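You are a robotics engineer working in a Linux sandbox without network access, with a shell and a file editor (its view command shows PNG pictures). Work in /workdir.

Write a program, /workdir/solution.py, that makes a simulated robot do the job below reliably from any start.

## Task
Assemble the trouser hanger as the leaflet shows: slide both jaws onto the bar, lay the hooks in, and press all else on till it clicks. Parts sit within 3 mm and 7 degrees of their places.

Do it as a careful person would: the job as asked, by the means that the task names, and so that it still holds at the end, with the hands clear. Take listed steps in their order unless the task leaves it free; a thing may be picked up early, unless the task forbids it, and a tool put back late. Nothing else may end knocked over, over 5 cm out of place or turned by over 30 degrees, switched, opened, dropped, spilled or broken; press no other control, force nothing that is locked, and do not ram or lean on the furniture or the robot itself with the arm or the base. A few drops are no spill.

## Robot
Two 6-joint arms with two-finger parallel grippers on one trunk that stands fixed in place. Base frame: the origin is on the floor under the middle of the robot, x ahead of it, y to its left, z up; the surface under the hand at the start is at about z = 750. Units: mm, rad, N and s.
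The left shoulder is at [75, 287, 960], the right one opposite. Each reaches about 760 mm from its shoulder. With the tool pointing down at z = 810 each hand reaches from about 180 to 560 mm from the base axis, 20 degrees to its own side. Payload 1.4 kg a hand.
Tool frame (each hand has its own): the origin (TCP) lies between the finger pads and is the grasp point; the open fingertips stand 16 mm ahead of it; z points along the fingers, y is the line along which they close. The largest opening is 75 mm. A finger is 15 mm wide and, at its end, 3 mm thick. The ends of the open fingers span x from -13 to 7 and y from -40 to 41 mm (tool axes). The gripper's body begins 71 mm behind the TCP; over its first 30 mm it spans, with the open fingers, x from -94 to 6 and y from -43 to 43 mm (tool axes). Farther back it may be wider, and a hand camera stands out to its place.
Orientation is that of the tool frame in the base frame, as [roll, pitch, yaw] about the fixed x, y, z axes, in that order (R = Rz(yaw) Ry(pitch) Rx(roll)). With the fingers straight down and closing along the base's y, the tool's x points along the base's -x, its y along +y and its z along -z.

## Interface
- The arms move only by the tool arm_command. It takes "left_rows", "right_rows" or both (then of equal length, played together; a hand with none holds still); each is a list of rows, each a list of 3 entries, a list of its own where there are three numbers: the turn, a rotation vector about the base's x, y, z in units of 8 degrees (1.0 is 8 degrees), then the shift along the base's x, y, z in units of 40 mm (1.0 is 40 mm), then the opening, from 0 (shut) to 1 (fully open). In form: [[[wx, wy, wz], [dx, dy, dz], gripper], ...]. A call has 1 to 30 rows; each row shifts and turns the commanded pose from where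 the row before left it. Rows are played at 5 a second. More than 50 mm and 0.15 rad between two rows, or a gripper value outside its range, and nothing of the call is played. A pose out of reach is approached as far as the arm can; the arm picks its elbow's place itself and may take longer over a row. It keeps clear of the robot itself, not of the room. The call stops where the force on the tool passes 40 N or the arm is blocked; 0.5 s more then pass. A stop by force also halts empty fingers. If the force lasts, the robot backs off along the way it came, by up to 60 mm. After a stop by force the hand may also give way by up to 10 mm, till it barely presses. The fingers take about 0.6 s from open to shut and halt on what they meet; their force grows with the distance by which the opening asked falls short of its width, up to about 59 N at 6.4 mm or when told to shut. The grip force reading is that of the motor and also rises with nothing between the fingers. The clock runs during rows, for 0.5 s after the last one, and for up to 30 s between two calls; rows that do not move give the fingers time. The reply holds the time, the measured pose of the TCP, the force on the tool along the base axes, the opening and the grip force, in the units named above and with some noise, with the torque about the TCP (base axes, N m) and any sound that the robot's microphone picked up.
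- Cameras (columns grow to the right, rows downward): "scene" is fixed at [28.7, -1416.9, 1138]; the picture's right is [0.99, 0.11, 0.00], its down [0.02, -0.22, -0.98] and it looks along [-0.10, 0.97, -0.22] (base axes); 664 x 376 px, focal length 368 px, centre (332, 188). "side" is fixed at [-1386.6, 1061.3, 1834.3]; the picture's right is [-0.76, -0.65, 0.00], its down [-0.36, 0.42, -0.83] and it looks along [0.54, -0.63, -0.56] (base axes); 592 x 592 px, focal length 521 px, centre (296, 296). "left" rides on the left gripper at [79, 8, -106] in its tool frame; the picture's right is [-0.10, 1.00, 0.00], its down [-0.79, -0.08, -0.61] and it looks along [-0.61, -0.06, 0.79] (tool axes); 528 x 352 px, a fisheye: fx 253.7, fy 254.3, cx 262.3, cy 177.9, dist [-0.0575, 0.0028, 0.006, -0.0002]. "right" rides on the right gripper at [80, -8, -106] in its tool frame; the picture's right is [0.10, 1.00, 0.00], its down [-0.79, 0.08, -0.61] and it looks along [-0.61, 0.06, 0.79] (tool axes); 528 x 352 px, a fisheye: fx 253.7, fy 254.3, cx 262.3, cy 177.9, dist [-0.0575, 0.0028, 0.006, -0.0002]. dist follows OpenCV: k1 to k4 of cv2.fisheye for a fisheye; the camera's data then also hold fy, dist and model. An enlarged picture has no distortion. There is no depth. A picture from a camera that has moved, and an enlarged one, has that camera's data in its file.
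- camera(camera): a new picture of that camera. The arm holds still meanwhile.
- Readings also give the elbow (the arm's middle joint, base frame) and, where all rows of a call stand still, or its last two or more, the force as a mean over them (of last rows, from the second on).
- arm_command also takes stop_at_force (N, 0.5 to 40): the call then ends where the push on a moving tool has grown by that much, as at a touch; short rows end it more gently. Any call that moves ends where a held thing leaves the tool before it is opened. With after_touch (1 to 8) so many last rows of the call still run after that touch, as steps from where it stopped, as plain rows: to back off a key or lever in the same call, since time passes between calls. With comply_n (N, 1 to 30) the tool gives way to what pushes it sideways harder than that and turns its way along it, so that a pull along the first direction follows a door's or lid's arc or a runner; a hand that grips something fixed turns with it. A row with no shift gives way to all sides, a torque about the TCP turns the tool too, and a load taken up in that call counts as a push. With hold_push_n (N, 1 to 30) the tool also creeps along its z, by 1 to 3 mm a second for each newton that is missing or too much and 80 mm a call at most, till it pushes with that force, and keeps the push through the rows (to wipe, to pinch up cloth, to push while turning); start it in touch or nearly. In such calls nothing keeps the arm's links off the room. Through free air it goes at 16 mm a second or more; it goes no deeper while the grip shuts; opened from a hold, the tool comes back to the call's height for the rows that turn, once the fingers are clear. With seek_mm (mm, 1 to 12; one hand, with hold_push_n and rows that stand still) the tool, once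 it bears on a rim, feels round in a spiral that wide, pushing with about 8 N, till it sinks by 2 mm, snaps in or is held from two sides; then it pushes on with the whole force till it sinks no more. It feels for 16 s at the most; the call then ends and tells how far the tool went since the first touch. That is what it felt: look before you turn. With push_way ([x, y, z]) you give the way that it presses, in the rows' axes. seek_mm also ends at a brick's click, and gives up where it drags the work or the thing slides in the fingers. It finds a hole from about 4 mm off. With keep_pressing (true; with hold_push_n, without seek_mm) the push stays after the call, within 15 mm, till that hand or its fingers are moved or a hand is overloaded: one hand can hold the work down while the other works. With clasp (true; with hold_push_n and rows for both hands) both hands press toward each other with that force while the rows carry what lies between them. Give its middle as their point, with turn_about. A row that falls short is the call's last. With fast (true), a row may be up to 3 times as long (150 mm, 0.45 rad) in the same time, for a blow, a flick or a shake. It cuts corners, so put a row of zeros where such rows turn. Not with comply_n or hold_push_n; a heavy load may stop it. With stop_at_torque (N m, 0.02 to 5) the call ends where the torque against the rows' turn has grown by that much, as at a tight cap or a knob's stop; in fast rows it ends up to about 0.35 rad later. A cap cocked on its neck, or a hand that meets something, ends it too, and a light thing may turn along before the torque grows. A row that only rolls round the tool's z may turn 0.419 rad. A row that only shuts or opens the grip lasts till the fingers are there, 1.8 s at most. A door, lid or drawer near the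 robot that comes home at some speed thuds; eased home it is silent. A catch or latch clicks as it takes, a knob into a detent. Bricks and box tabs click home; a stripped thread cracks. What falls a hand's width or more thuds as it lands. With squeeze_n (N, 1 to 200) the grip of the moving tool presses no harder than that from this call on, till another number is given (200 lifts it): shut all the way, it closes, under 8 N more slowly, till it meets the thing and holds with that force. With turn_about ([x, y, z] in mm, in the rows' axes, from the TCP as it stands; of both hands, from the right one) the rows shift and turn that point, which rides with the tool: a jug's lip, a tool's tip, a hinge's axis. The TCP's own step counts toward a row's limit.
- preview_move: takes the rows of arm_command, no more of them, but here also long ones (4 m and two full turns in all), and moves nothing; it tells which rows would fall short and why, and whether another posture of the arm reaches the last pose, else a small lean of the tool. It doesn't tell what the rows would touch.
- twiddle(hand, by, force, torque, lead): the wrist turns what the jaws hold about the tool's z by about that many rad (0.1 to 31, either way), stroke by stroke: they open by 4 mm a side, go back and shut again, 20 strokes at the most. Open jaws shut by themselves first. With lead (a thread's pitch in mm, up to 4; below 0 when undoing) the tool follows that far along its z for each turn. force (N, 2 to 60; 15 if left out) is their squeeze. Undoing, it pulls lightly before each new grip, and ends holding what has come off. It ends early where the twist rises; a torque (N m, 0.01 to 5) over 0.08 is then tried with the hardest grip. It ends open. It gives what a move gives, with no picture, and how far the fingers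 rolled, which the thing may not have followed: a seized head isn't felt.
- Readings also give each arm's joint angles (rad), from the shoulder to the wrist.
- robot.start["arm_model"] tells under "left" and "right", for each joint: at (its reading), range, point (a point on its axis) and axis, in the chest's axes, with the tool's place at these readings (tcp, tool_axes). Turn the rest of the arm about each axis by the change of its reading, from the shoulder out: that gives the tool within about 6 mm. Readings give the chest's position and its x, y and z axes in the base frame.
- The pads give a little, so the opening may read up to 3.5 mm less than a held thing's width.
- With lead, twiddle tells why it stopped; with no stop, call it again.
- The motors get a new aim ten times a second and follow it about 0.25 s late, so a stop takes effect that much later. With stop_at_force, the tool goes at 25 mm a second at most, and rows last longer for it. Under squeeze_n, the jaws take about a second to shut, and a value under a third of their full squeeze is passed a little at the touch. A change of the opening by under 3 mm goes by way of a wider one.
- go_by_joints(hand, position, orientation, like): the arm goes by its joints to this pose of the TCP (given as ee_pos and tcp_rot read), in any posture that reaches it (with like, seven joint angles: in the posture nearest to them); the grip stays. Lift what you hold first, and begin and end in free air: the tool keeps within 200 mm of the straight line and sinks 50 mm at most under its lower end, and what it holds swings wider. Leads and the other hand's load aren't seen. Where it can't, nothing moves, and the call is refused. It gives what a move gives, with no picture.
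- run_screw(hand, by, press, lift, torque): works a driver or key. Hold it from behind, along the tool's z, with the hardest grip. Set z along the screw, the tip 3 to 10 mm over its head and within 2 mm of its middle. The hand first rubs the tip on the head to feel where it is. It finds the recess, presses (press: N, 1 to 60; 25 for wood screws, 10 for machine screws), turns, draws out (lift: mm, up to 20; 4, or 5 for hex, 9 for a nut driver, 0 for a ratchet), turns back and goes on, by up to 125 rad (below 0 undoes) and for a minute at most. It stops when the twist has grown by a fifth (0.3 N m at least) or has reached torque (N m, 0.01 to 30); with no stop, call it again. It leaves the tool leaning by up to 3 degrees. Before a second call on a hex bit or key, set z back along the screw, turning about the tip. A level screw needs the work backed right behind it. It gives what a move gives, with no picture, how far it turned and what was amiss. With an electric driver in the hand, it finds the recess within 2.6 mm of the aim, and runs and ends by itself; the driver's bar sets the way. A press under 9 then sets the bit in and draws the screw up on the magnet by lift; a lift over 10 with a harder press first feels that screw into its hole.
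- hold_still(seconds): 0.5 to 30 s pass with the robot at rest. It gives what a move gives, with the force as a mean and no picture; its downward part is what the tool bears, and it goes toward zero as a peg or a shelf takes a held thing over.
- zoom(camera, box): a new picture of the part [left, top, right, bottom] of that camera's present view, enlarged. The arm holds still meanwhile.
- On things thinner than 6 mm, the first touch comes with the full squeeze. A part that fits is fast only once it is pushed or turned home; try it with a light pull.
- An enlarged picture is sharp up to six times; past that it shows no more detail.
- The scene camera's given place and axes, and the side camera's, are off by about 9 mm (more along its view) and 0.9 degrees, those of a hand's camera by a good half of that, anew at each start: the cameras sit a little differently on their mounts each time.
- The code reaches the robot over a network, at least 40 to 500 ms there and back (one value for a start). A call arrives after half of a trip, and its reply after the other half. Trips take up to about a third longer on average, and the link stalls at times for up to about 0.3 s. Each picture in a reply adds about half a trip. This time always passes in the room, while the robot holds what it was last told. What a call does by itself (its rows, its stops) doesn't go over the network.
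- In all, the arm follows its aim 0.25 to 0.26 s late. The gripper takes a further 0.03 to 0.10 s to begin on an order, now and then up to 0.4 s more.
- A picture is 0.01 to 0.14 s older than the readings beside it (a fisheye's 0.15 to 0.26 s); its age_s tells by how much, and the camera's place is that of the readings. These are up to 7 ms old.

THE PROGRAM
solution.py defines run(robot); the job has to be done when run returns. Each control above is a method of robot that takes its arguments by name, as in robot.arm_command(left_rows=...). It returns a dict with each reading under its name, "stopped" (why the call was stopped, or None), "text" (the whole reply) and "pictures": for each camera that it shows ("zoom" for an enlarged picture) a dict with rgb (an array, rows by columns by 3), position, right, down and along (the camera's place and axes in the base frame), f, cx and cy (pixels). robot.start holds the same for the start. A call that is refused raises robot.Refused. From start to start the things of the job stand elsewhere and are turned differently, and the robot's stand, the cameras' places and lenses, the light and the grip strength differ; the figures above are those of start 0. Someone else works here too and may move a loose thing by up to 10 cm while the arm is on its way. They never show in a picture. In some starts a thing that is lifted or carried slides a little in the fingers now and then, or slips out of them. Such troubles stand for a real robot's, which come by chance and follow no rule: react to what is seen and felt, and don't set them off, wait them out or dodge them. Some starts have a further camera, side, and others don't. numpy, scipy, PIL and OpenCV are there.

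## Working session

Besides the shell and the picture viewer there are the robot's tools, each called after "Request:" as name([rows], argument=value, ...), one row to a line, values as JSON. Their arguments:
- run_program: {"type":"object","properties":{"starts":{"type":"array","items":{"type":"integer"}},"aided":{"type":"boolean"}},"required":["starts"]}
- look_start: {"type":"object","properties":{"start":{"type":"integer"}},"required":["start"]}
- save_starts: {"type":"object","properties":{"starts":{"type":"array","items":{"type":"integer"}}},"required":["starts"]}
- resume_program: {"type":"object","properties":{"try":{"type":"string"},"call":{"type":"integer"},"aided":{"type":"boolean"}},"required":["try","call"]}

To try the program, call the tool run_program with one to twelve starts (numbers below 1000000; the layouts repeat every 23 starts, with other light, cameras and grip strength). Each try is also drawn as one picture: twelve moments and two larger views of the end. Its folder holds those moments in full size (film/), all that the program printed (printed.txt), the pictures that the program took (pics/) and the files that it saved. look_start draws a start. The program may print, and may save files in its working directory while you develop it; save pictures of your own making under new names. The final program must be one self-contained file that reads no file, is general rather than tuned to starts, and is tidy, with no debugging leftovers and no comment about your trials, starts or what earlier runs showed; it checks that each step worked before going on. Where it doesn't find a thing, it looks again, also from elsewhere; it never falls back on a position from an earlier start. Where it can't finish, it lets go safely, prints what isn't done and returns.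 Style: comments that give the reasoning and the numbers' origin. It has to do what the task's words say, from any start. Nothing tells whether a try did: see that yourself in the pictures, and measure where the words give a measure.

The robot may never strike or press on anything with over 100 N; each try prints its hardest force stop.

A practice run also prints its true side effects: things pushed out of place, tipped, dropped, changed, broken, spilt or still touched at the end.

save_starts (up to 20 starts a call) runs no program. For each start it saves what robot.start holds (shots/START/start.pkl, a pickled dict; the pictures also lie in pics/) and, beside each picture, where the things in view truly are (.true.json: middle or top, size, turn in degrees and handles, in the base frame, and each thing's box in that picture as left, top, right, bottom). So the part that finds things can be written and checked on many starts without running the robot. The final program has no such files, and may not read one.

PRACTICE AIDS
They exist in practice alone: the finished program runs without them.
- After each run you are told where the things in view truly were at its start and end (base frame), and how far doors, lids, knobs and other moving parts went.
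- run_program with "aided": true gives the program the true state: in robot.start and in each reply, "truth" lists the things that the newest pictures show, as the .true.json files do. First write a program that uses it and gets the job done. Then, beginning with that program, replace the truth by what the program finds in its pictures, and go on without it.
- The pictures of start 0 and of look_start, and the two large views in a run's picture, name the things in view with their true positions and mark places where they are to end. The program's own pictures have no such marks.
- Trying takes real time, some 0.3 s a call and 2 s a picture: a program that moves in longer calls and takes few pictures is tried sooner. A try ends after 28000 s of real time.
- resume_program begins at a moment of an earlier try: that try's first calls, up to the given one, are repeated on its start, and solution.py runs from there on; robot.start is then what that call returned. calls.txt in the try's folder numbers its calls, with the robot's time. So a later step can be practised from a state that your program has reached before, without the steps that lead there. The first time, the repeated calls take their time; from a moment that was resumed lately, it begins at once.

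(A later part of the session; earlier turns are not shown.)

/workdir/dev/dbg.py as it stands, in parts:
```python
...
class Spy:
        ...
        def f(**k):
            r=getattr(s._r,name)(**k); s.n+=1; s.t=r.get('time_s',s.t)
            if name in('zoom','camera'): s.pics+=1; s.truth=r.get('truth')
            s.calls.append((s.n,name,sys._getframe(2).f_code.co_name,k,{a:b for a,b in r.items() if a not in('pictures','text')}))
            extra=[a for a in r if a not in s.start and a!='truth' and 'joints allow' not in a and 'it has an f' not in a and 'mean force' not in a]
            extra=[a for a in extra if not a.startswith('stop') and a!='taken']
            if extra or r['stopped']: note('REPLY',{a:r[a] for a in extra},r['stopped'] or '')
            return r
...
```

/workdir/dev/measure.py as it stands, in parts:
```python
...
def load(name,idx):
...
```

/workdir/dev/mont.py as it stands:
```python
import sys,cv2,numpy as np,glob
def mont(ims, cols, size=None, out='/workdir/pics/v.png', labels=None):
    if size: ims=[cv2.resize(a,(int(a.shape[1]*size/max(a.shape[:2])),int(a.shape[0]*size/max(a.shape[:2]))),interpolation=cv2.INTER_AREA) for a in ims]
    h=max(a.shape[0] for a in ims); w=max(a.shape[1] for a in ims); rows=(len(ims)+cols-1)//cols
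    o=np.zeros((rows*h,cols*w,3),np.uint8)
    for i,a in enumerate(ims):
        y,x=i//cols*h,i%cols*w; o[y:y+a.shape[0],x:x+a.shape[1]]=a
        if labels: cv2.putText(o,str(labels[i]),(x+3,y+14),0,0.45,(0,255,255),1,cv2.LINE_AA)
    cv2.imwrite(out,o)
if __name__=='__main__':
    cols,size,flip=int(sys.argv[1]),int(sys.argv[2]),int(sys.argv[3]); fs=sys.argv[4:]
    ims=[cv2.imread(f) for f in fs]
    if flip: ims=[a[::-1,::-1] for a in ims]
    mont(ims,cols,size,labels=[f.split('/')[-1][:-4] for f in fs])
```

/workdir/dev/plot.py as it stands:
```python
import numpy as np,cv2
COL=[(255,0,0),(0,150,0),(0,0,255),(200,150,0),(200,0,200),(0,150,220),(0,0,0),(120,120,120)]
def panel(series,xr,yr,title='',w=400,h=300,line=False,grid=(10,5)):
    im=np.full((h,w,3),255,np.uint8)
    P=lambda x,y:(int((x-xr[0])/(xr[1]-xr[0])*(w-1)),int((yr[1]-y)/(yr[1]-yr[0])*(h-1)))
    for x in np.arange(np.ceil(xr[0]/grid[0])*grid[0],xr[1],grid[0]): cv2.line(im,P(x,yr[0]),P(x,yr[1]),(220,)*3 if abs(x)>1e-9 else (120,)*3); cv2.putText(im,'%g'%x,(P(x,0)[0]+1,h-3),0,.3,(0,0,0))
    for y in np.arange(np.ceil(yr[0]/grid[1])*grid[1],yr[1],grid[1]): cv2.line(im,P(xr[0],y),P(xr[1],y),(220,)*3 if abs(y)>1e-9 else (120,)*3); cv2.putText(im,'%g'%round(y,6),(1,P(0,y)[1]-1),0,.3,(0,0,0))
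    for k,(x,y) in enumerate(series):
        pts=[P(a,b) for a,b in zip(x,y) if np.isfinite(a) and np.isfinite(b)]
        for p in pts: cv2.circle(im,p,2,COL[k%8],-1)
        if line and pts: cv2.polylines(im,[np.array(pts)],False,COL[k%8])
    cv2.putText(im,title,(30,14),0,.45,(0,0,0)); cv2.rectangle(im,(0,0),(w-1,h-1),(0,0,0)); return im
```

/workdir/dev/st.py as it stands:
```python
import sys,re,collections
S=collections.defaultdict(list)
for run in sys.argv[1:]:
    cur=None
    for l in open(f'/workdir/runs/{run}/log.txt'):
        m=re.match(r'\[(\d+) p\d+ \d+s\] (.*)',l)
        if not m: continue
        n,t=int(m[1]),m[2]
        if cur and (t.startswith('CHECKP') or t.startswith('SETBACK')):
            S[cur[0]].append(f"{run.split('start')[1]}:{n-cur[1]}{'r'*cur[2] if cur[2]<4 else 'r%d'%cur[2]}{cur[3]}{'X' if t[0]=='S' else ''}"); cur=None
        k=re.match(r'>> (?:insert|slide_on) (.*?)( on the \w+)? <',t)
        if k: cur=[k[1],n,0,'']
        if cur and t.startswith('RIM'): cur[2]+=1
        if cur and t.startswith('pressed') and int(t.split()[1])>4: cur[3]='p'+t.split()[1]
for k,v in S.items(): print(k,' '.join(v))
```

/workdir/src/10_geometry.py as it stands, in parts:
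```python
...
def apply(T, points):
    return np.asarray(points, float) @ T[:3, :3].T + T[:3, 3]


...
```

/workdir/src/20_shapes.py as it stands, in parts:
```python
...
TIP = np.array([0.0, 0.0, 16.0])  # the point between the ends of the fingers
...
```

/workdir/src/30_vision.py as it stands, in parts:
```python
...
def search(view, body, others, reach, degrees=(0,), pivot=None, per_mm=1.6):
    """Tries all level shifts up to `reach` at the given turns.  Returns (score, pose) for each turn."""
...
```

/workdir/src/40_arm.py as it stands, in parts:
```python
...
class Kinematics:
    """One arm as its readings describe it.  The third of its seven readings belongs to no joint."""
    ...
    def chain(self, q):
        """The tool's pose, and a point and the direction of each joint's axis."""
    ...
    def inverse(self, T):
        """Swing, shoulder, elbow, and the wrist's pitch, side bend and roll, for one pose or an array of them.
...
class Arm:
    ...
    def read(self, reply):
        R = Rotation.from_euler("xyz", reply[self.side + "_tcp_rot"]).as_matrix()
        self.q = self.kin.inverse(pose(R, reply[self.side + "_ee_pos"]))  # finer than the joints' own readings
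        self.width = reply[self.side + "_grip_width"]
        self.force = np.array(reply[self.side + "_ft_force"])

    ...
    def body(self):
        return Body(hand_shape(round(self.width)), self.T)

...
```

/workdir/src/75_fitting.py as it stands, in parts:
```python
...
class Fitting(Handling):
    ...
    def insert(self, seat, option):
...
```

```bash
cd /workdir; cut -c1-420 runs/022_start0/log.txt | head -30; for s in 1 2 3; do tail -6 runs/022_start$s/log.txt | cut -c1-200; done
```

```text
[2 p0 8s] left hand would fall short: row 28, 29, 30 (row 28: the arm would meet the robot's body; short by 5.0 mm and 0.0 rad; no clear posture reaches the last pose from here) ['stopped', 'text', 'left hand would fall short', 'truth', 'pictures']
[2 p0 8s] every row is in reach ['stopped', 'text', 'every row is in reach', 'truth', 'pictures']
[4 p0 34s] real 76.07
[9 p0 68s] before [-1.  4.  1. -0. -0.  1.]
[10 p0 71s] [244.8   42.   798.29] [247.22  40.   805.74]
[13 p0 80s] after short, rebased [  3. -31.  18. -20.   7.  17.]
[14 p0 80s] gbj moved [-0.35  0.76  1.67 -2.45  0.1   2.65]
[16 p0 86s] after gbj [-2.  4.  0.  4.  0. -0.]
[4 p0 32s] real 77.22
[9 p0 66s] before [2. 1. 2. 0. 1. 1.]
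[10 p0 69s] [245.1  41.4 800.5] [247.22  40.   805.76]
[13 p0 77s] after short, rebased [  3. -26.  24. -23.   7.  17.]
[14 p0 78s] gbj moved [-1.37  2.77 -1.24  0.1  -1.18 -0.33]
[16 p0 83s] after gbj [-1.  0. 12. -5.  0. -1.]
[4 p0 24s] real 65.22
[9 p0 50s] before [-0.  3. -1.  4.  1. -2.]
[10 p0 52s] [245.2  43.3 800.9] [247.22  40.   805.76]
[13 p0 60s] after short, rebased [  4. -21.  24. -27.   6.  19.]
[14 p0 61s] gbj moved [-0.02  0.97 -1.14  0.16  0.09  1.97]
[16 p0 66s] after gbj [ 1.  1.  3. -0.  2.  1.]
[4 p0 45s] real 92.65
[9 p0 92s] before [ 1. -1. 10. -4. -0.  0.]
[10 p0 95s] [246.4  42.7 801.3] [247.22  40.   805.76]
[13 p0 104s] after short, rebased [  4. -26.  28. -28.   1.  18.]
[14 p0 105s] gbj moved [-0.7   0.01  1.74 -3.37  1.18  0.26]
[16 p0 111s] after gbj [ 1.  3. -5.  6. -0. -1.]
```

```bash
cd /workdir; cat > /tmp/a.py <<'E'
exec(open('/workdir/dev/L.py').read())
import re,collections
B=[];F=[];why=collections.Counter()
for s in range(4):
    out,model,chest=pickle.load(open(f'/workdir/runs/022_start{s}/body.pkl','rb')); print(chest)
    for side,P,t in out:
        m=re.search(r'\(row (\d+): ([^;]*); short by ([\d.]+)',t)
        why[m[2] if m else t[:30]]+=1
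        if m and 'body' in m[2]:
            k=int(m[1])-1
            if k>0: B.append((side,P[k],float(m[3]),s)); F.append((side,P[k-1]))
            else: print('first',side,P[0][:3,3])
        elif not m: F.append((side,P[-1]))
print(why)
pickle.dump((B,F),open('/tmp/body.pkl','wb'))
K={s:Kinematics(model[s],np.round(chest)) for s in model}
rows=[]
for side,T,sh,s in B:
    sg=1 if side=='left' else -1; q=K[side].inverse(T); _,P,_=K[side].chain(q); m=np.array([1,sg,1])
    rows.append(np.r_[apply(T,TIP)*m,sg*np.degrees(math.atan2(-T[1,0],-T[0,0])),np.degrees(math.asin(-T[2,0])),apply(T,[80,8*sg,-106])*m,P[3]*m,sh])
rows=np.array(rows); rows=rows[np.argsort(rows[:,1])]
print(len(rows)); print(rows[::2].round().astype(int))
E
OMP_NUM_THREADS=1 python3 /tmp/a.py
```

```text
[-0.0, 0.1, 960.1]
[-0.0, -0.0, 960.0]
[-0.1, 0.1, 960.0]
[0.2, -0.0, 960.0]
Counter({"the arm would meet the robot's body": 469, 'every row is in reach': 91})
469
[[ 318 -151  765 ... -133 1017    4]
 [ 294 -137  765 ... -121 1024    6]
 [ 214 -134  755 ...  -90 1011    4]
 ...
 [ 190  470  800 ...  377 1030    4]
 [ 166  473  790 ...  459 1036    5]
 [ 174  479  755 ...  453 1011    6]]
```

```bash
cd /workdir; cat >> /tmp/a.py <<'E'
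np.set_printoptions(threshold=100000)
R=rows[np.abs(rows[:,3])<25]; print(); print(R[::3].round().astype(int))
R=rows[np.abs(rows[:,3])>80]; print(); print(R[::6].round().astype(int))
E
OMP_NUM_THREADS=1 python3 /tmp/a.py | tail -n +14
```

```text
[[ 318 -151  765   -2   30  188 -139  831  257 -133 1017    4]
 [ 326 -136  755   14   40  188 -162  797  242 -148  996    4]
 [ 310 -118  755   -8   30  182  -92  821  248  -91 1005   11]
 [ 294  -93  765   12   20  178 -110  852  270  -91 1025    5]
 [ 302  -72  790  -22   30  184  -16  856  238  -26 1037    5]
 [ 198  -62  790  -13   20   86  -27  877  173  -44 1049    7]
 [ 198  -53  800    3   30   67  -52  866  143  -48 1053    9]
 [ 166  -20  765   21  -10  109  -33  899  237    5 1011   10]
 [ 182  -11  800    2   20   65   -8  887  159   -5 1060   12]
 [ 326    9  800   -2   40  187   22  842  226   39 1035    6]
 [ 158   24  755    8  -20  124   27  897  269   28  984    4]
 [ 206   40  800   14   30   78   16  866  154   30 1054    7]
 [ 166   45  755    5    0   86   46  877  210   48 1011    8]
 [ 190   54  755   14   10   91   37  861  200   60 1016    5]
 [ 174   54  755   12    0   94   46  877  217   63 1011    5]
 [ 174   77  755  -23  -10  124  108  889  249   39 1000    4]
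 [ 174   91  790  -18    0  100  123  912  216   77 1046   11]
 [ 166  100  790   -1  -20  133  109  932  283   85 1018    4]
 [ 158  105  755  -16  -20  128  122  897  272   60  982    8]
 [ 198  119  800   25   20   88   78  887  177  113 1060    9]
 [ 190  123  800    6   20   73  119  887  163  131 1059    5]
 [ 326  134  765   14   40  188  108  807  224  135 1001    4]
 [ 166  140  800    1  -10  108  148  934  248  135 1045    5]
 [ 166  157  800  -14  -20  135  173  942  285  118 1027   10]
 [ 158  182  755    7  -20  124  185  897  280  185  982    3]
 [ 310  197  790  -10   30  183  227  856  225  221 1035    9]
 [ 166  200  790  -13  -20  135  216  932  288  164 1016    9]
 [ 198  218  790  -22   10  108  263  896  198  220 1050    9]
 [ 182  242  790    5    0  102  242  912  226  246 1046    9]
 [ 174  252  800   19  -10  117  241  934  257  274 1045    4]
 [ 174  256  800   21  -20  140  252  942  294  294 1026    5]
 [ 310  272  790  -22   40  184  332  832  188  303 1017    9]
 [ 174  280  765   19  -10  117  269  899  257  304 1010    5]
 [ 166  288  765   21  -20  132  284  907  287  328  991    5]
 [ 318  297  800  -15   40  185  341  842  192  314 1026    8]
 [ 198  303  755    8    0  118  301  877  242  309 1011    5]
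 [ 182  312  765   15  -10  124  306  899  267  333 1010    4]
 [ 214  329  800   12    0  134  321  922  257  338 1056   10]
 [ 310  341  765   18   30  183  309  831  223  320 1009   10]
 [ 286  360  765   20   20  173  328  852  242  346 1021    8]
 [ 310  367  755  -16   30  187  410  821  231  370 1002    7]
 [ 262  385  755  -24   40  138  449  797  169  403  993    8]
 [ 206  392  800  -18   30   84  439  866  144  395 1052   10]
 [ 166  407  790    3    0   86  411  912  210  409 1046    6]
 [ 182  429  755  -22    0  111  466  877  223  412 1011    6]
 [ 182  448  790   19   20   69  417  877  150  424 1047    3]
 [ 166  473  790  -14  -10  112  495  924  244  459 1036    5]]

[[ 198 -131  800 -105   30  238   -6  866  200  -50 1047    5]
 [ 206  -35  755 -101   40  241  101  797  202   79  986    8]
 [ 206  -10  765  -85  -10  209   48  899  217  -96 1010    5]
 [ 198   47  790 -105   40  243  180  832  200  149 1026    5]
 [ 206  111  765  -81  -20  209  145  907  233  -12  991    3]
 [ 206  169  755  -96   30  228  298  821  198  229 1007   11]
 [ 206  195  790 -110   20  254  302  877  210  217 1050    7]
 [ 158  218  880  -96   30  179  347  946  156  273 1133    5]
 [ 206  241  765   82    0  187  163  887  212  285 1021    6]
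 [ 182  268  880   99  -10  183  210 1014  172  343 1126    3]
 [ 206  282  755  -83  -20  210  316  897  232  168  983    4]
 [ 206  314  790  -93   20  221  430  877  215  336 1050    5]
 [ 214  322  790   95    0  213  241  912  210  366 1046    4]
 [ 206  343  755   87  -10  195  286  889  217  424 1000    6]
 [ 214  362  800   83   40  188  224  842  205  279 1042    4]
 [ 214  384  765  101   10  226  284  871  208  393 1026    9]
 [ 198  426  755   90  -10  190  369  889  204  510 1000   12]
 [ 206  440  755  -81    0  201  521  877  213  397 1011    5]]
```

```bash
cd /workdir; grep -ho "'heard': [^}]*" runs/020_start*/log.txt runs/019*/log.txt runs/018*/log.txt | sort | uniq -c; python3 dev/st.py 018_start2 019_start2 020_start{0,1,3,4,5,6,7,8,9,10,11}; grep -n "insert end stop" runs/020_start*/log.txt runs/01[89]*/log.txt | sed 's/hold([^)]*) //' | cut -c1-150; python3 - <<'E'
import pickle
D=pickle.load(open('/workdir/runs/020_start5/data.pkl','rb'))
for c in D['calls'][::-1]:
    if c[1]=='zoom': print(c[4]['truth'][:2]); break
E
```

```text
      2 'heard': 'pop'
     42 'heard': 'snap'
      1 'heard': 'snap, snap'
      1 'heard': 'thud'
lever 2:20 2:54rr 4:36p10 4:35p10 5:44 5:38p10
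spring 2:38 2:39 4:41r 4:52p10 5:30p10 5:59
small hook 0:49 1:24X 1:37 3:44 4:55 5:34 6:37 7:36 8:46 9:54 10:88X 10:122rrr 11:52
large hook 0:148rr 1:21X 1:4X 1:31X 1:42 3:104r 4:51 5:46 6:27 7:62r 8:24 9:46 10:261r6X 11:22
button 0:61rp10 1:34 3:35 4:35 5:35 7:23 8:36 9:21 11:38
neck cover 0:25 1:31p10 3:28p10 4:18p10 5:26p10 7:26p10 8:34 11:36p10
jaw 0:30 0:26 3:25 3:30 4:27 4:28 5:32 5:22 7:26 7:24 8:34 8:27 11:24 11:33
pad 0:37 0:27 3:28 3:4X 3:190p24X 3:204p24X 3:210p24X 3:154p24X 3:192p24X 3:184p24X 3:208p24X 3:217p24X 3:199p24X 3:179rp24X 3:216p24X 4:35 4:19 5:20 5:29 7:19 7:39rX 8:34 8:124r4X 11:9X
end stop 0:200p24X 4:27p17 4:32p17 5:184p24X 5:31p10 5:202p24X 5:213rp24X 5:242rp24X 5:200rp24X 5:221p24X 5:37p24
runs/020_start0/log.txt:174:[864 p296 1088s] >> insert end stop on the left <left lean 0 cost 0.3 at [311. 165.] 91>
runs/020_start4/log.txt:245:[1041 p310 1308s] >> insert end stop on the left <left lean 0 cost 0.3 at [389. 128.] 91>
runs/020_start4/log.txt:270:[1086 p323 1371s] >> insert end stop on the right <right lean 0 cost 0.3 at [ 398. -184.] -88>
runs/020_start5/log.txt:205:[831 p320 937s] >> insert end stop on the left <left lean 0 cost 0.3 at [438. 119.] 80>
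runs/020_start5/log.txt:273:[1078 p373 1237s] >> insert end stop on the left <left lean 0 cost 0.3 at [435. 122.] 80>
runs/020_start5/log.txt:321:[1245 p410 1429s] >> insert end stop on the right <right lean 0 cost 0.2 at [ 384. -186.] -99>
runs/020_start5/log.txt:381:[1480 p460 1693s] >> insert end stop on the right <right lean 0 cost 0.2 at [ 374. -183.] -104>
runs/020_start5/log.txt:438:[1721 p512 1958s] >> insert end stop on the right <right lean 0 cost 0.2 at [ 360. -181.] -109>
runs/020_start5/log.txt:510:[2014 p575 2282s] >> insert end stop on the right <right lean 0 cost 0.2 at [ 360. -183.] -110>
runs/020_start5/log.txt:567:[2242 p622 2538s] >> insert end stop on the right <right lean 0 cost 0.2 at [ 349. -182.] -114>
runs/020_start5/log.txt:637:[2525 p678 2863s] >> insert end stop on the right <right lean 0 cost 0.2 at [ 348. -184.] -115>
[{'name': 'white hanger frame', 'centre': [426.0, -46.0, 759.0], 'size': [332.0, 64.0, 19.0], 'yaw': -114.0, 'tilt': 0, 'foot_top_z': [750.0, 769.0]}, {'name': 'large grey hook', 'centre': [474.0, -68.0, 755.0], 'size': [56.0, 102.0, 10.0], 'yaw': -114.0, 'tilt': 0, 'foot_top_z': [750.0, 760.0]}]
```

```bash
cd /workdir; dev/lg 020_start5 831 1110 | grep -v "fit " | cut -c1-70 | head -70;  dev/lg 020_start4 1041 1125| grep -v "fit "| cut -c1-90; python3 dev/ev.py 020_start5 "end stop" frame 831-1110 | cut -c1-70 | head -40
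```

```text
[831 p320] >> insert end stop on the left <left lean 0 cost 0.3 at [43
[843 p325] aligned [0.08 0.73 9.8 ]
[848 p325] entered [-2.08 -1.21 4.9 ]
[851 p326] pressed 4 [-0.63 0.51 -0.23]
[852 p326] pressed 10 [-0.96 0.66 -0.23]
[853 p326] pressed 17 [-1.57 0.67 -0.32]
[854 p326] pressed 24 [-1.5 0.59 -0.43]
[867 p329] aligned [0.56 0.84 10.14]
[872 p329] entered [-0.95 -2.15 4.22]
[875 p330] pressed 4 [-0.58 -0.97 -0.23]
[876 p330] pressed 10 [-0.37 -1.02 -0.33]
[877 p330] pressed 17 [0.08 -0.95 -0.33]
[878 p330] pressed 24 [-0.21 -1.01 -0.33]
[891 p334] aligned [-0.72 0.99 10.52]
[893 p334] entered [-1.75 -1.11 5.81]
[896 p335] pressed 4 [-0.62 0.52 0.01]
[897 p335] pressed 10 [-0.64 0.62 -0.09]
[898 p335] pressed 17 [-0.64 0.52 -0.1 ]
[899 p335] pressed 24 [-0.32 0.36 -0.1 ]
[913 p338] aligned [1.51 0.77 9.93]
[916 p338] entered [1.17 -1.32 6.11]
[919 p339] pressed 4 [-0.19 -0.01 0.19]
[920 p339] pressed 10 [0.02 -0.06 0.1 ]
[921 p339] pressed 17 [-0.23 -0. -0.11]
[922 p339] pressed 24 [-0.54 0.06 -0.11]
[934 p342] aligned [0.52 1.81 10.9 ]
[937 p342] entered [-0.62 -1.46 4.07]
[940 p343] pressed 4 [-0.5 0.91 0.02]
[941 p343] pressed 10 [-0.19 0.86 -0.07]
[942 p343] pressed 17 [-0.52 1.12 -0.07]
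[943 p343] pressed 24 [-0.62 1.12 -0.27]
[955 p346] aligned [0.35 0.11 10.46]
[957 p346] entered [-1.59 -2.88 3.72]
[960 p347] pressed 4 [-0.7 0.08 0.08]
[961 p347] pressed 10 [-0.7 0.07 -0.02]
[962 p347] pressed 17 [-0.71 0.17 -0.12]
[963 p347] pressed 24 [-0.39 0. -0.02]
[984 p353] aligned [-1.46 0.65 10.31]
[986 p353] entered [-2.66 -2.38 4.17]
[989 p354] pressed 4 [-1.1 0.51 0.21]
[990 p354] pressed 10 [-1.92 0.63 0.21]
[991 p354] pressed 17 [-1.22 0.19 0.21]
[992 p354] pressed 24 [-0.71 0.11 0. ]
[1004 p358] aligned [2.34 0.4 9.63]
[1009 p358] entered [0.25 -1.93 5.84]
[1012 p359] pressed 4 [1.12 -0.74 0.16]
[1013 p359] pressed 10 [1.43 -1.03 -0.04]
[1014 p359] pressed 17 [0.81 -0.66 -0.04]
[1015 p359] pressed 24 [1.51 -1.04 -0.15]
[1015 p359] SETBACK the end stop on the left does not go in
[1015 p359] >> put <left lean 0 cost 0.0 at [320. -16.] -155>
[1030 p362] >> move_frame
[1030 p362] >> pick frame <right lean 0 cost 1.0 at [412. -35.] -94>
[1045 p366] >> put <right lean 0 cost 1.0 at [410. -33.] -100>
[1060 p368] >> pick end stop <left lean 0 cost 0.3 at [319. -17.] -155
[1078 p373] >> insert end stop on the left <left lean 0 cost 0.3 at [4
[1097 p380] aligned [0.7 1.11 10.59]
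[1102 p380] entered [-0.12 -2.05 5.67]
[1105 p381] pressed 4 [0.18 -0.88 -0.63]
[1106 p381] REPLY {'heard': 'snap'} 
[1106 p381] pressed 10 [0.26 -0.76 -0.93]
[1109 p382] sits end stop on the left 0.91 [-0.05 -0. -0.02] [-0.07 0.
[1109 p382] >> pick end stop <right lean -10 cost 1.1 at [592. -450.] 
[1041 p310] >> insert end stop on the left <left lean 0 cost 0.3 at [389. 128.] 91>
[1058 p317] aligned [0.57 0.99 10.92]
[1060 p317] entered [-1.79 -1.56 5.6 ]
[1063 p318] pressed 4 [-0.41 -0.39 -0.77]
[1064 p318] pressed 10 [-0.31 -0.39 -0.77]
[1065 p318] REPLY {'heard': 'snap'} 
[1065 p318] pressed 17 [-0.62 -0.35 -0.56]
[1068 p319] sits end stop on the left 1.0 [-0.33 0.02 0.41] [-0.45 0.32 0.17]
[1068 p319] >> pick end stop <right lean 0 cost 0.3 at [467. -147.] 120>
[1086 p323] >> insert end stop on the right <right lean 0 cost 0.3 at [398. -184.] -88>
[1106 p331] aligned [-0.71 0.9 10.15]
[1110 p331] entered [0.22 -2.35 5.37]
[1113 p332] pressed 4 [-0.46 -1.05 1.88]
[1114 p332] pressed 10 [-0.13 -2.41 -0.31]
[1115 p332] REPLY {'heard': 'snap'} 
[1115 p332] pressed 17 [0.15 -2.83 -0.8 ]
[1118 p333] sits end stop on the right 0.91 [-0.06 -0.03 -0.26] [0.02 0.45 1.02]
[1118 p333] >> pick lever <left lean 0 cost 0.3 at [439. 438.] -54>
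== 020_start5
  822-831 end stop [324 -15 757]+[ 0  1 36] yaw+0 tilt0 (end stop)
  831-833 end stop [324 -14 793]+[114 137   2] yaw-127 tilt2 (end stop
  834-836 end stop [438 123 795]+[  1  -1 -24] yaw+1 tilt3 (end stop)
  836-840 end stop [439 122 771]+[-1 -3 -3] yaw+0 tilt4 (end stop)
  840-843 end stop [438 119 768]+[0 1 0] yaw+0 tilt3 (end stop)
  843-849 frame [425 -35 759]+[0 0 0] yaw+1 tilt0 (end stop)
  843-849 end stop [438 120 768]+[-2  1 -5] yaw+0 tilt3 (end stop)
  849-855 frame [425 -35 759]+[0 1 1] yaw-1 tilt0 (end stop)
  849-855 end stop [436 121 763]+[ 1  1 -5] yaw+1 tilt6 (end stop)
  855-863 frame [425 -34 760]+[ 0  1 -1] yaw+0 tilt0 (end stop)
  855-863 end stop [437 122 758]+[ 0 -1 10] yaw+0 tilt7 (end stop)
  863-867 end stop [437 121 768]+[ 0 -1  0] yaw+0 tilt7 (end stop)
  867-873 frame [425 -33 759]+[0 0 0] yaw+1 tilt0 (end stop)
  867-873 end stop [437 120 768]+[-2  1 -6] yaw+0 tilt7 (end stop)
  873-879 frame [425 -33 759]+[ 0 -1  1] yaw+0 tilt0 (end stop)
  873-879 end stop [435 121 762]+[-1  0 -4] yaw+0 tilt7 (end stop)
  879-886 frame [425 -34 760]+[ 0  0 -1] yaw+0 tilt0 (end stop)
  879-886 end stop [434 121 758]+[ 1  1 10] yaw+0 tilt7 (end stop)
  886-888 end stop [435 122 768]+[-1 -1  0] yaw+0 tilt7 (end stop)
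  888-891 end stop [434 121 768]+[1 1 0] yaw+0 tilt7 (end stop)
  891-894 frame [425 -34 759]+[0 0 0] yaw+1 tilt0 (end stop)
  891-894 end stop [435 122 768]+[-2  1 -4] yaw+0 tilt7 (end stop)
  894-900 frame [425 -34 759]+[ 1 -1  1] yaw+0 tilt0 (end stop)
  894-900 end stop [433 123 764]+[ 1 -2 -6] yaw+1 tilt7 (end stop)
  900-909 frame [426 -35 760]+[ 0  1 -1] yaw+0 tilt0 (end stop)
  900-909 end stop [434 121 758]+[ 0 -1 10] yaw+0 tilt8 (end stop)
  909-913 end stop [434 120 768]+[-1  0  0] yaw+0 tilt8 (end stop)
  913-917 frame [426 -34 759]+[0 0 0] yaw+1 tilt0 (end stop)
  913-917 end stop [433 120 768]+[-2  1 -4] yaw+0 tilt8 (end stop)
  917-923 frame [426 -34 759]+[0 0 1] yaw+0 tilt0 (end stop)
  917-923 end stop [431 121 764]+[ 1  0 -6] yaw+1 tilt7 (end stop)
  923-930 frame [426 -34 760]+[ 0  0 -1] yaw+0 tilt0 (end stop)
  923-930 end stop [432 121 758]+[3 0 9] yaw+0 tilt7 (end stop)
  930-934 end stop [435 121 767]+[-3  0  2] yaw+0 tilt7 (end stop)
  934-938 end stop [432 121 769]+[-3  1 -7] yaw+0 tilt7 (end stop)
  938-944 frame [426 -34 759]+[0 0 1] yaw+0 tilt0 (end stop)
  938-944 end stop [429 122 762]+[ 2 -1 -4] yaw+0 tilt7 (end stop)
  944-952 frame [426 -34 760]+[ 0  0 -1] yaw+0 tilt0 (end stop)
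  944-952 end stop [431 121 758]+[-1  1 10] yaw+0 tilt7 (end stop)
```

```bash
cd /workdir; ls pics | head -40; ls runs | head -20; ls runs/001_start0/pics | head -20; ls *.md notes* 2>/dev/null
```

```text
v.png
002_start0
003_start0
004_start2
005_start2
006_start2
007_start2
008_start2
008_start3
008_start4
009_start2
009_start8
010_start2
010_start8
011_start0
011_start1
011_start10
011_start11
011_start2
011_start3
011_start4ls: cannot access 'runs/001_start0/pics': No such file or directory
```

```bash
cd /workdir; ls runs/002_start0/pics/*.png runs/003_start0/pics/*.png | xargs -n1 basename | tr '\n' ' '; python3 - <<'E'
import sys,glob,cv2; sys.path.insert(0,'dev')
from mont import mont
fs=sorted(glob.glob('runs/002_start0/pics/*zoom*.png'))[:12]
mont([cv2.imread(f) for f in fs],6,160,labels=[f[-12:-9] for f in fs])
E
```

```text
000_left.png 000_right.png 000_scene.png 000_side.png 001_zoom.png 007_right.png 008_zoom.png 000_left.png 000_right.png 000_scene.png 000_side.png 003_right.png 004_zoom.png 005_zoom.png 007_zoom.png 008_zoom.png 009_zoom.png 010_zoom.png 011_zoom.png 012_zoom.png 013_zoom.png 
```

View /workdir/pics/v.png

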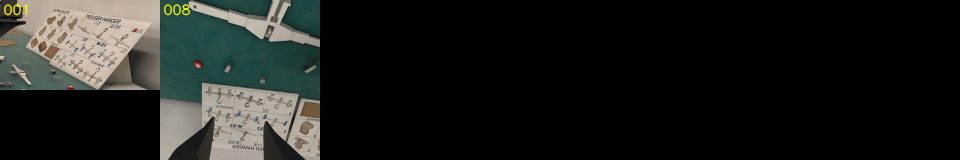

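```bash
cd /workdir; python3 - <<'E'
import cv2
im=cv2.imread('runs/003_start0/pics/004_zoom.png')[::-1,::-1]; print(im.shape); cv2.imwrite('pics/v.png',im)
E
```

```text
(528, 528, 3)
```

View /workdir/pics/v.png

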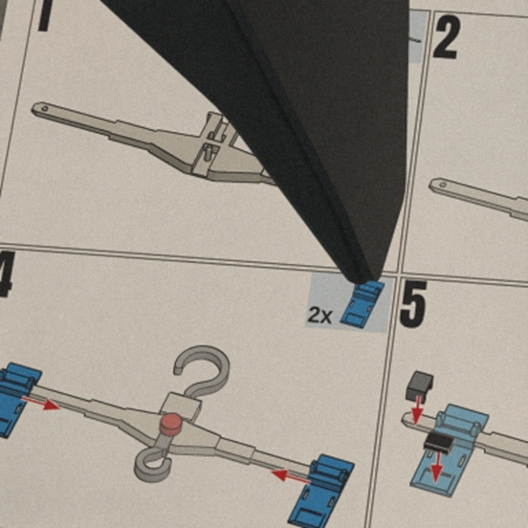

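```bash
cd /workdir; cat > /tmp/b.py <<'E'
import pickle,numpy as np
from scipy.optimize import least_squares
B,F=pickle.load(open('/tmp/body.pkl','rb'))
T=np.array([b[1] for b in B]); sg=np.array([1 if b[0]=='left' else -1 for b in B]); T[:,0,3]+=4
tip=T[:,:3,3]+16*T[:,:3,2]; keep=(np.abs(tip[:,1])<360)&(tip[:,2]<850); T=T[keep]; sg=sg[keep]; tip=tip[keep]
def dist(p,full=False):
    x0,z0,cx,cz,cr,cw,tw,fr,bx,bz,bw=p
    def d(pt):
        P=T[:,:3,:3]@np.array(pt,float)+T[:,:3,3]; a,b=P[:,0]-x0,P[:,2]-z0
        return np.hypot(np.maximum(a,0),np.maximum(b,0))+np.minimum(np.maximum(a,b),0)
    D=np.array([d((cx,s*cw,cz))-cr for s in(1,-1)]+[d((0,s*tw,16))-fr for s in(1,-1)]+[d((bx,s*bw,bz))-fr for s in(1,-1)])
    return D if full else D.min(0)
best=min((least_squares(dist,np.array([150,820,80,-106,40,5,20,30,-40,-60,50])+np.random.default_rng(k).normal(0,10,11),loss='soft_l1',f_scale=3) for k in range(20)),key=lambda r:r.cost)
print(best.x.round(),np.percentile(best.fun,[0,2,10,25,50,75,90,98,100]).round(1),np.bincount(dist(best.x,True).argmin(0)))
for i in np.argsort(-best.fun)[:8]: print(tip[i].round(),(T[i,:3,:3]@[80,0,-106]+T[i,:3,3]).round(),best.fun[i].round(),np.degrees(np.arcsin(-T[i,2,0])).round())
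E
OMP_NUM_THREADS=1 python3 /tmp/b.py
```

```text
[ 143.  843.   79. -117.   43.    0.   45.   20.  -85.  -45.   48.] [-30.9 -14.9 -10.3  -4.    0.5   2.8   6.3  16.9  46.9] [91 52 85 92 19 26]
[226. 301. 800.] [146. 308. 922.] 47.0 -0.0
[218. 329. 800.] [140. 313. 922.] 46.0 -0.0
[ 218. -324.  800.] [ 145. -290.  922.] 36.0 -0.0
[ 210. -290.  790.] [ 133. -312.  912.] 35.0 -0.0
[ 202. -218.  790.] [ 109. -255.  896.] 21.0 10.0
[ 218. -265.  790.] [ 118. -274.  896.] 21.0 10.0
[186. 242. 790.] [106. 234. 912.] 19.0 -0.0
[ 210. -359.  800.] [ 150. -306.  922.] 17.0 -0.0
```

```bash
cd /workdir; dev/lg 020_start3 672 704 | grep -v "fit "| cut -c1-100; dev/lg 020_start4 935 1025 | grep -v "fit " | cut -c1-100; cat > /tmp/a.py <<'E'
import pickle,sys
for run,a,b in (('020_start3',697,703),('020_start4',965,974)):
    D=pickle.load(open(f'/workdir/runs/{run}/data.pkl','rb'))
    for n,name,who,k,r in D['calls']:
        if a<=n<=b:
            s='left' if 'left_rows' in k or k.get('camera')=='left' else 'right'
            print(n,who,r.get(s+'_ee_pos'),r.get(s+'_ft_force'),r.get(s+'_grip_width'),r.get('heard',''),[(t['centre'],t['tilt']) for t in r.get('truth') or [] if name=='zoom' and ('pad' in t['name'] or 'jaw' in t['name'])])
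E
python3 /tmp/a.py; dev/lg 020_start1 | grep -v "fit \|aligned\|entered" | tail -22 | uniq -f2 | cut -c1-110
```

```text
[675 p262] >> insert pad on the left <left lean 0 cost 0.2 at [300. 103.] -81>
[691 p268] aligned [1.11 1.42 4.01]
[699 p268] REPLY {'heard': 'snap'} 
[699 p268] entered [-0.6 -0.32 0.2 ]
[700 p268] REPLY {'heard': 'pop'} 
[700 p268] pressed 4 [-0.83 0.24 0.28]
[703 p269] sits pad on the left 0.73 [-0.04 0.12 0.51] [0.59 0.27 -0.45]
[703 p269] >> pick pad <left lean 28 cost 3.5 at [568. 28.] 171>
[936 p283] >> insert pad on the left <left lean 0 cost 0.2 at [335. 89.] -89>
[963 p291] aligned [0.76 0.79 3.06]
[965 p291] REPLY {'heard': 'snap'} 
[967 p291] entered [0.29 0.27 1.67]
[968 p291] pressed 4 [0.38 0.07 1.78]
[969 p291] REPLY {'heard': 'pop'} 
[971 p292] sits pad on the left 0.37 [-0. 0.03 0.34] [0.87 -0.37 1.18]
[971 p292] DOES NOT SIT
[971 p292] >> pick pad <right lean 0 cost 0.9 at [540. -413.] -152>
[992 p296] SETBACK the fingers did not get round the pad
[994 p296] >> pick pad <right lean 10 cost 0.8 at [546. -415.] -151>
[1008 p301] >> insert pad on the right <right lean 10 cost 0.6 at [341. -147.] -90>
[1017 p305] aligned [-0.71 1.56 4.15]
[1023 p305] REPLY {'heard': 'snap'} 
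[1023 p305] entered [-0.32 -0.65 -0.45]
[1024 p305] pressed 4 [-0.32 -0.75 -0.54]
697 pulse [306.0, 90.0, 772.1] [2.6, -1.1, 1.6] 20.9  []
698 pulse [306.1, 90.6, 772.4] [0.4, -0.3, 1.2] 20.9  []
699 pulse [306.1, 91.1, 772.3] [-1.5, 1.4, -0.8] 20.9 snap []
700 press [306.6, 91.4, 772.4] [-0.9, -0.3, 2.2] 20.9 pop []
701 fingers [306.6, 91.9, 772.6] [-1.2, -0.2, -0.5] 30.0  []
702 follow [307.1, 91.8, 802.0] [-0.8, 0.2, 0.2] 30.0  []
703 look_at None None None  [([342.0, 106.0, 761.0], 0), ([376.0, -129.0, 761.0], 0), ([307.0, 101.0, 758.0], 0), ([573.0, 21.0, 754.0], 0)]
965 pulse [343.9, 82.5, 772.9] [-2.5, 0.3, 0.9] 20.9 snap []
966 pulse [343.7, 82.5, 772.9] [-3.3, 0.7, 0.4] 20.9  []
967 pulse [343.8, 82.1, 772.8] [-0.3, 0.2, 0.6] 20.9  []
968 press [343.6, 82.0, 772.9] [-0.3, -0.1, 0.1] 20.9  []
969 fingers [343.5, 82.6, 773.2] [0.5, -1.2, -0.2] 29.9 pop []
970 follow [343.5, 83.2, 802.5] [-0.8, 1.0, -0.5] 29.9  []
971 look_at None None None  [([381.0, 85.0, 761.0], 0), ([383.0, -147.0, 761.0], 0), ([345.0, 84.0, 758.0], 0), ([549.0, -411.0, 754.0], 0)]
972 follow [230.4, 463.1, 917.4] [-1.5, -1.4, -0.3] 29.9  []
973 follow [548.7, -411.9, 808.7] [6.3, -1.8, 1.1] 35.0  []
974 scan None None None  []
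[807 p254] >> pick neck cover <left lean 35 cost 4.2 at [669. 244.] -122>
[829 p258] >> put <left lean 35 cost 3.9 at [450. -125.] -120>
[846 p260] >> pick neck cover <right lean 0 cost 0.3 at [448. -126.] -120>
[867 p265] >> insert neck cover <right lean 0 cost 0.4 at [418. -37.] -99>
[894 p273] pressed 4 [0.32 -1.36 0.03]
[895 p273] REPLY {'heard': 'snap'} 
[895 p273] pressed 10 [1.51 -0.11 -1.16]
[898 p274] sits neck cover 0.86 [0.21 0.63 -0.2 ] [0.89 -0.6 -0.24]
[898 p274] SETBACK no way to move the lever
```

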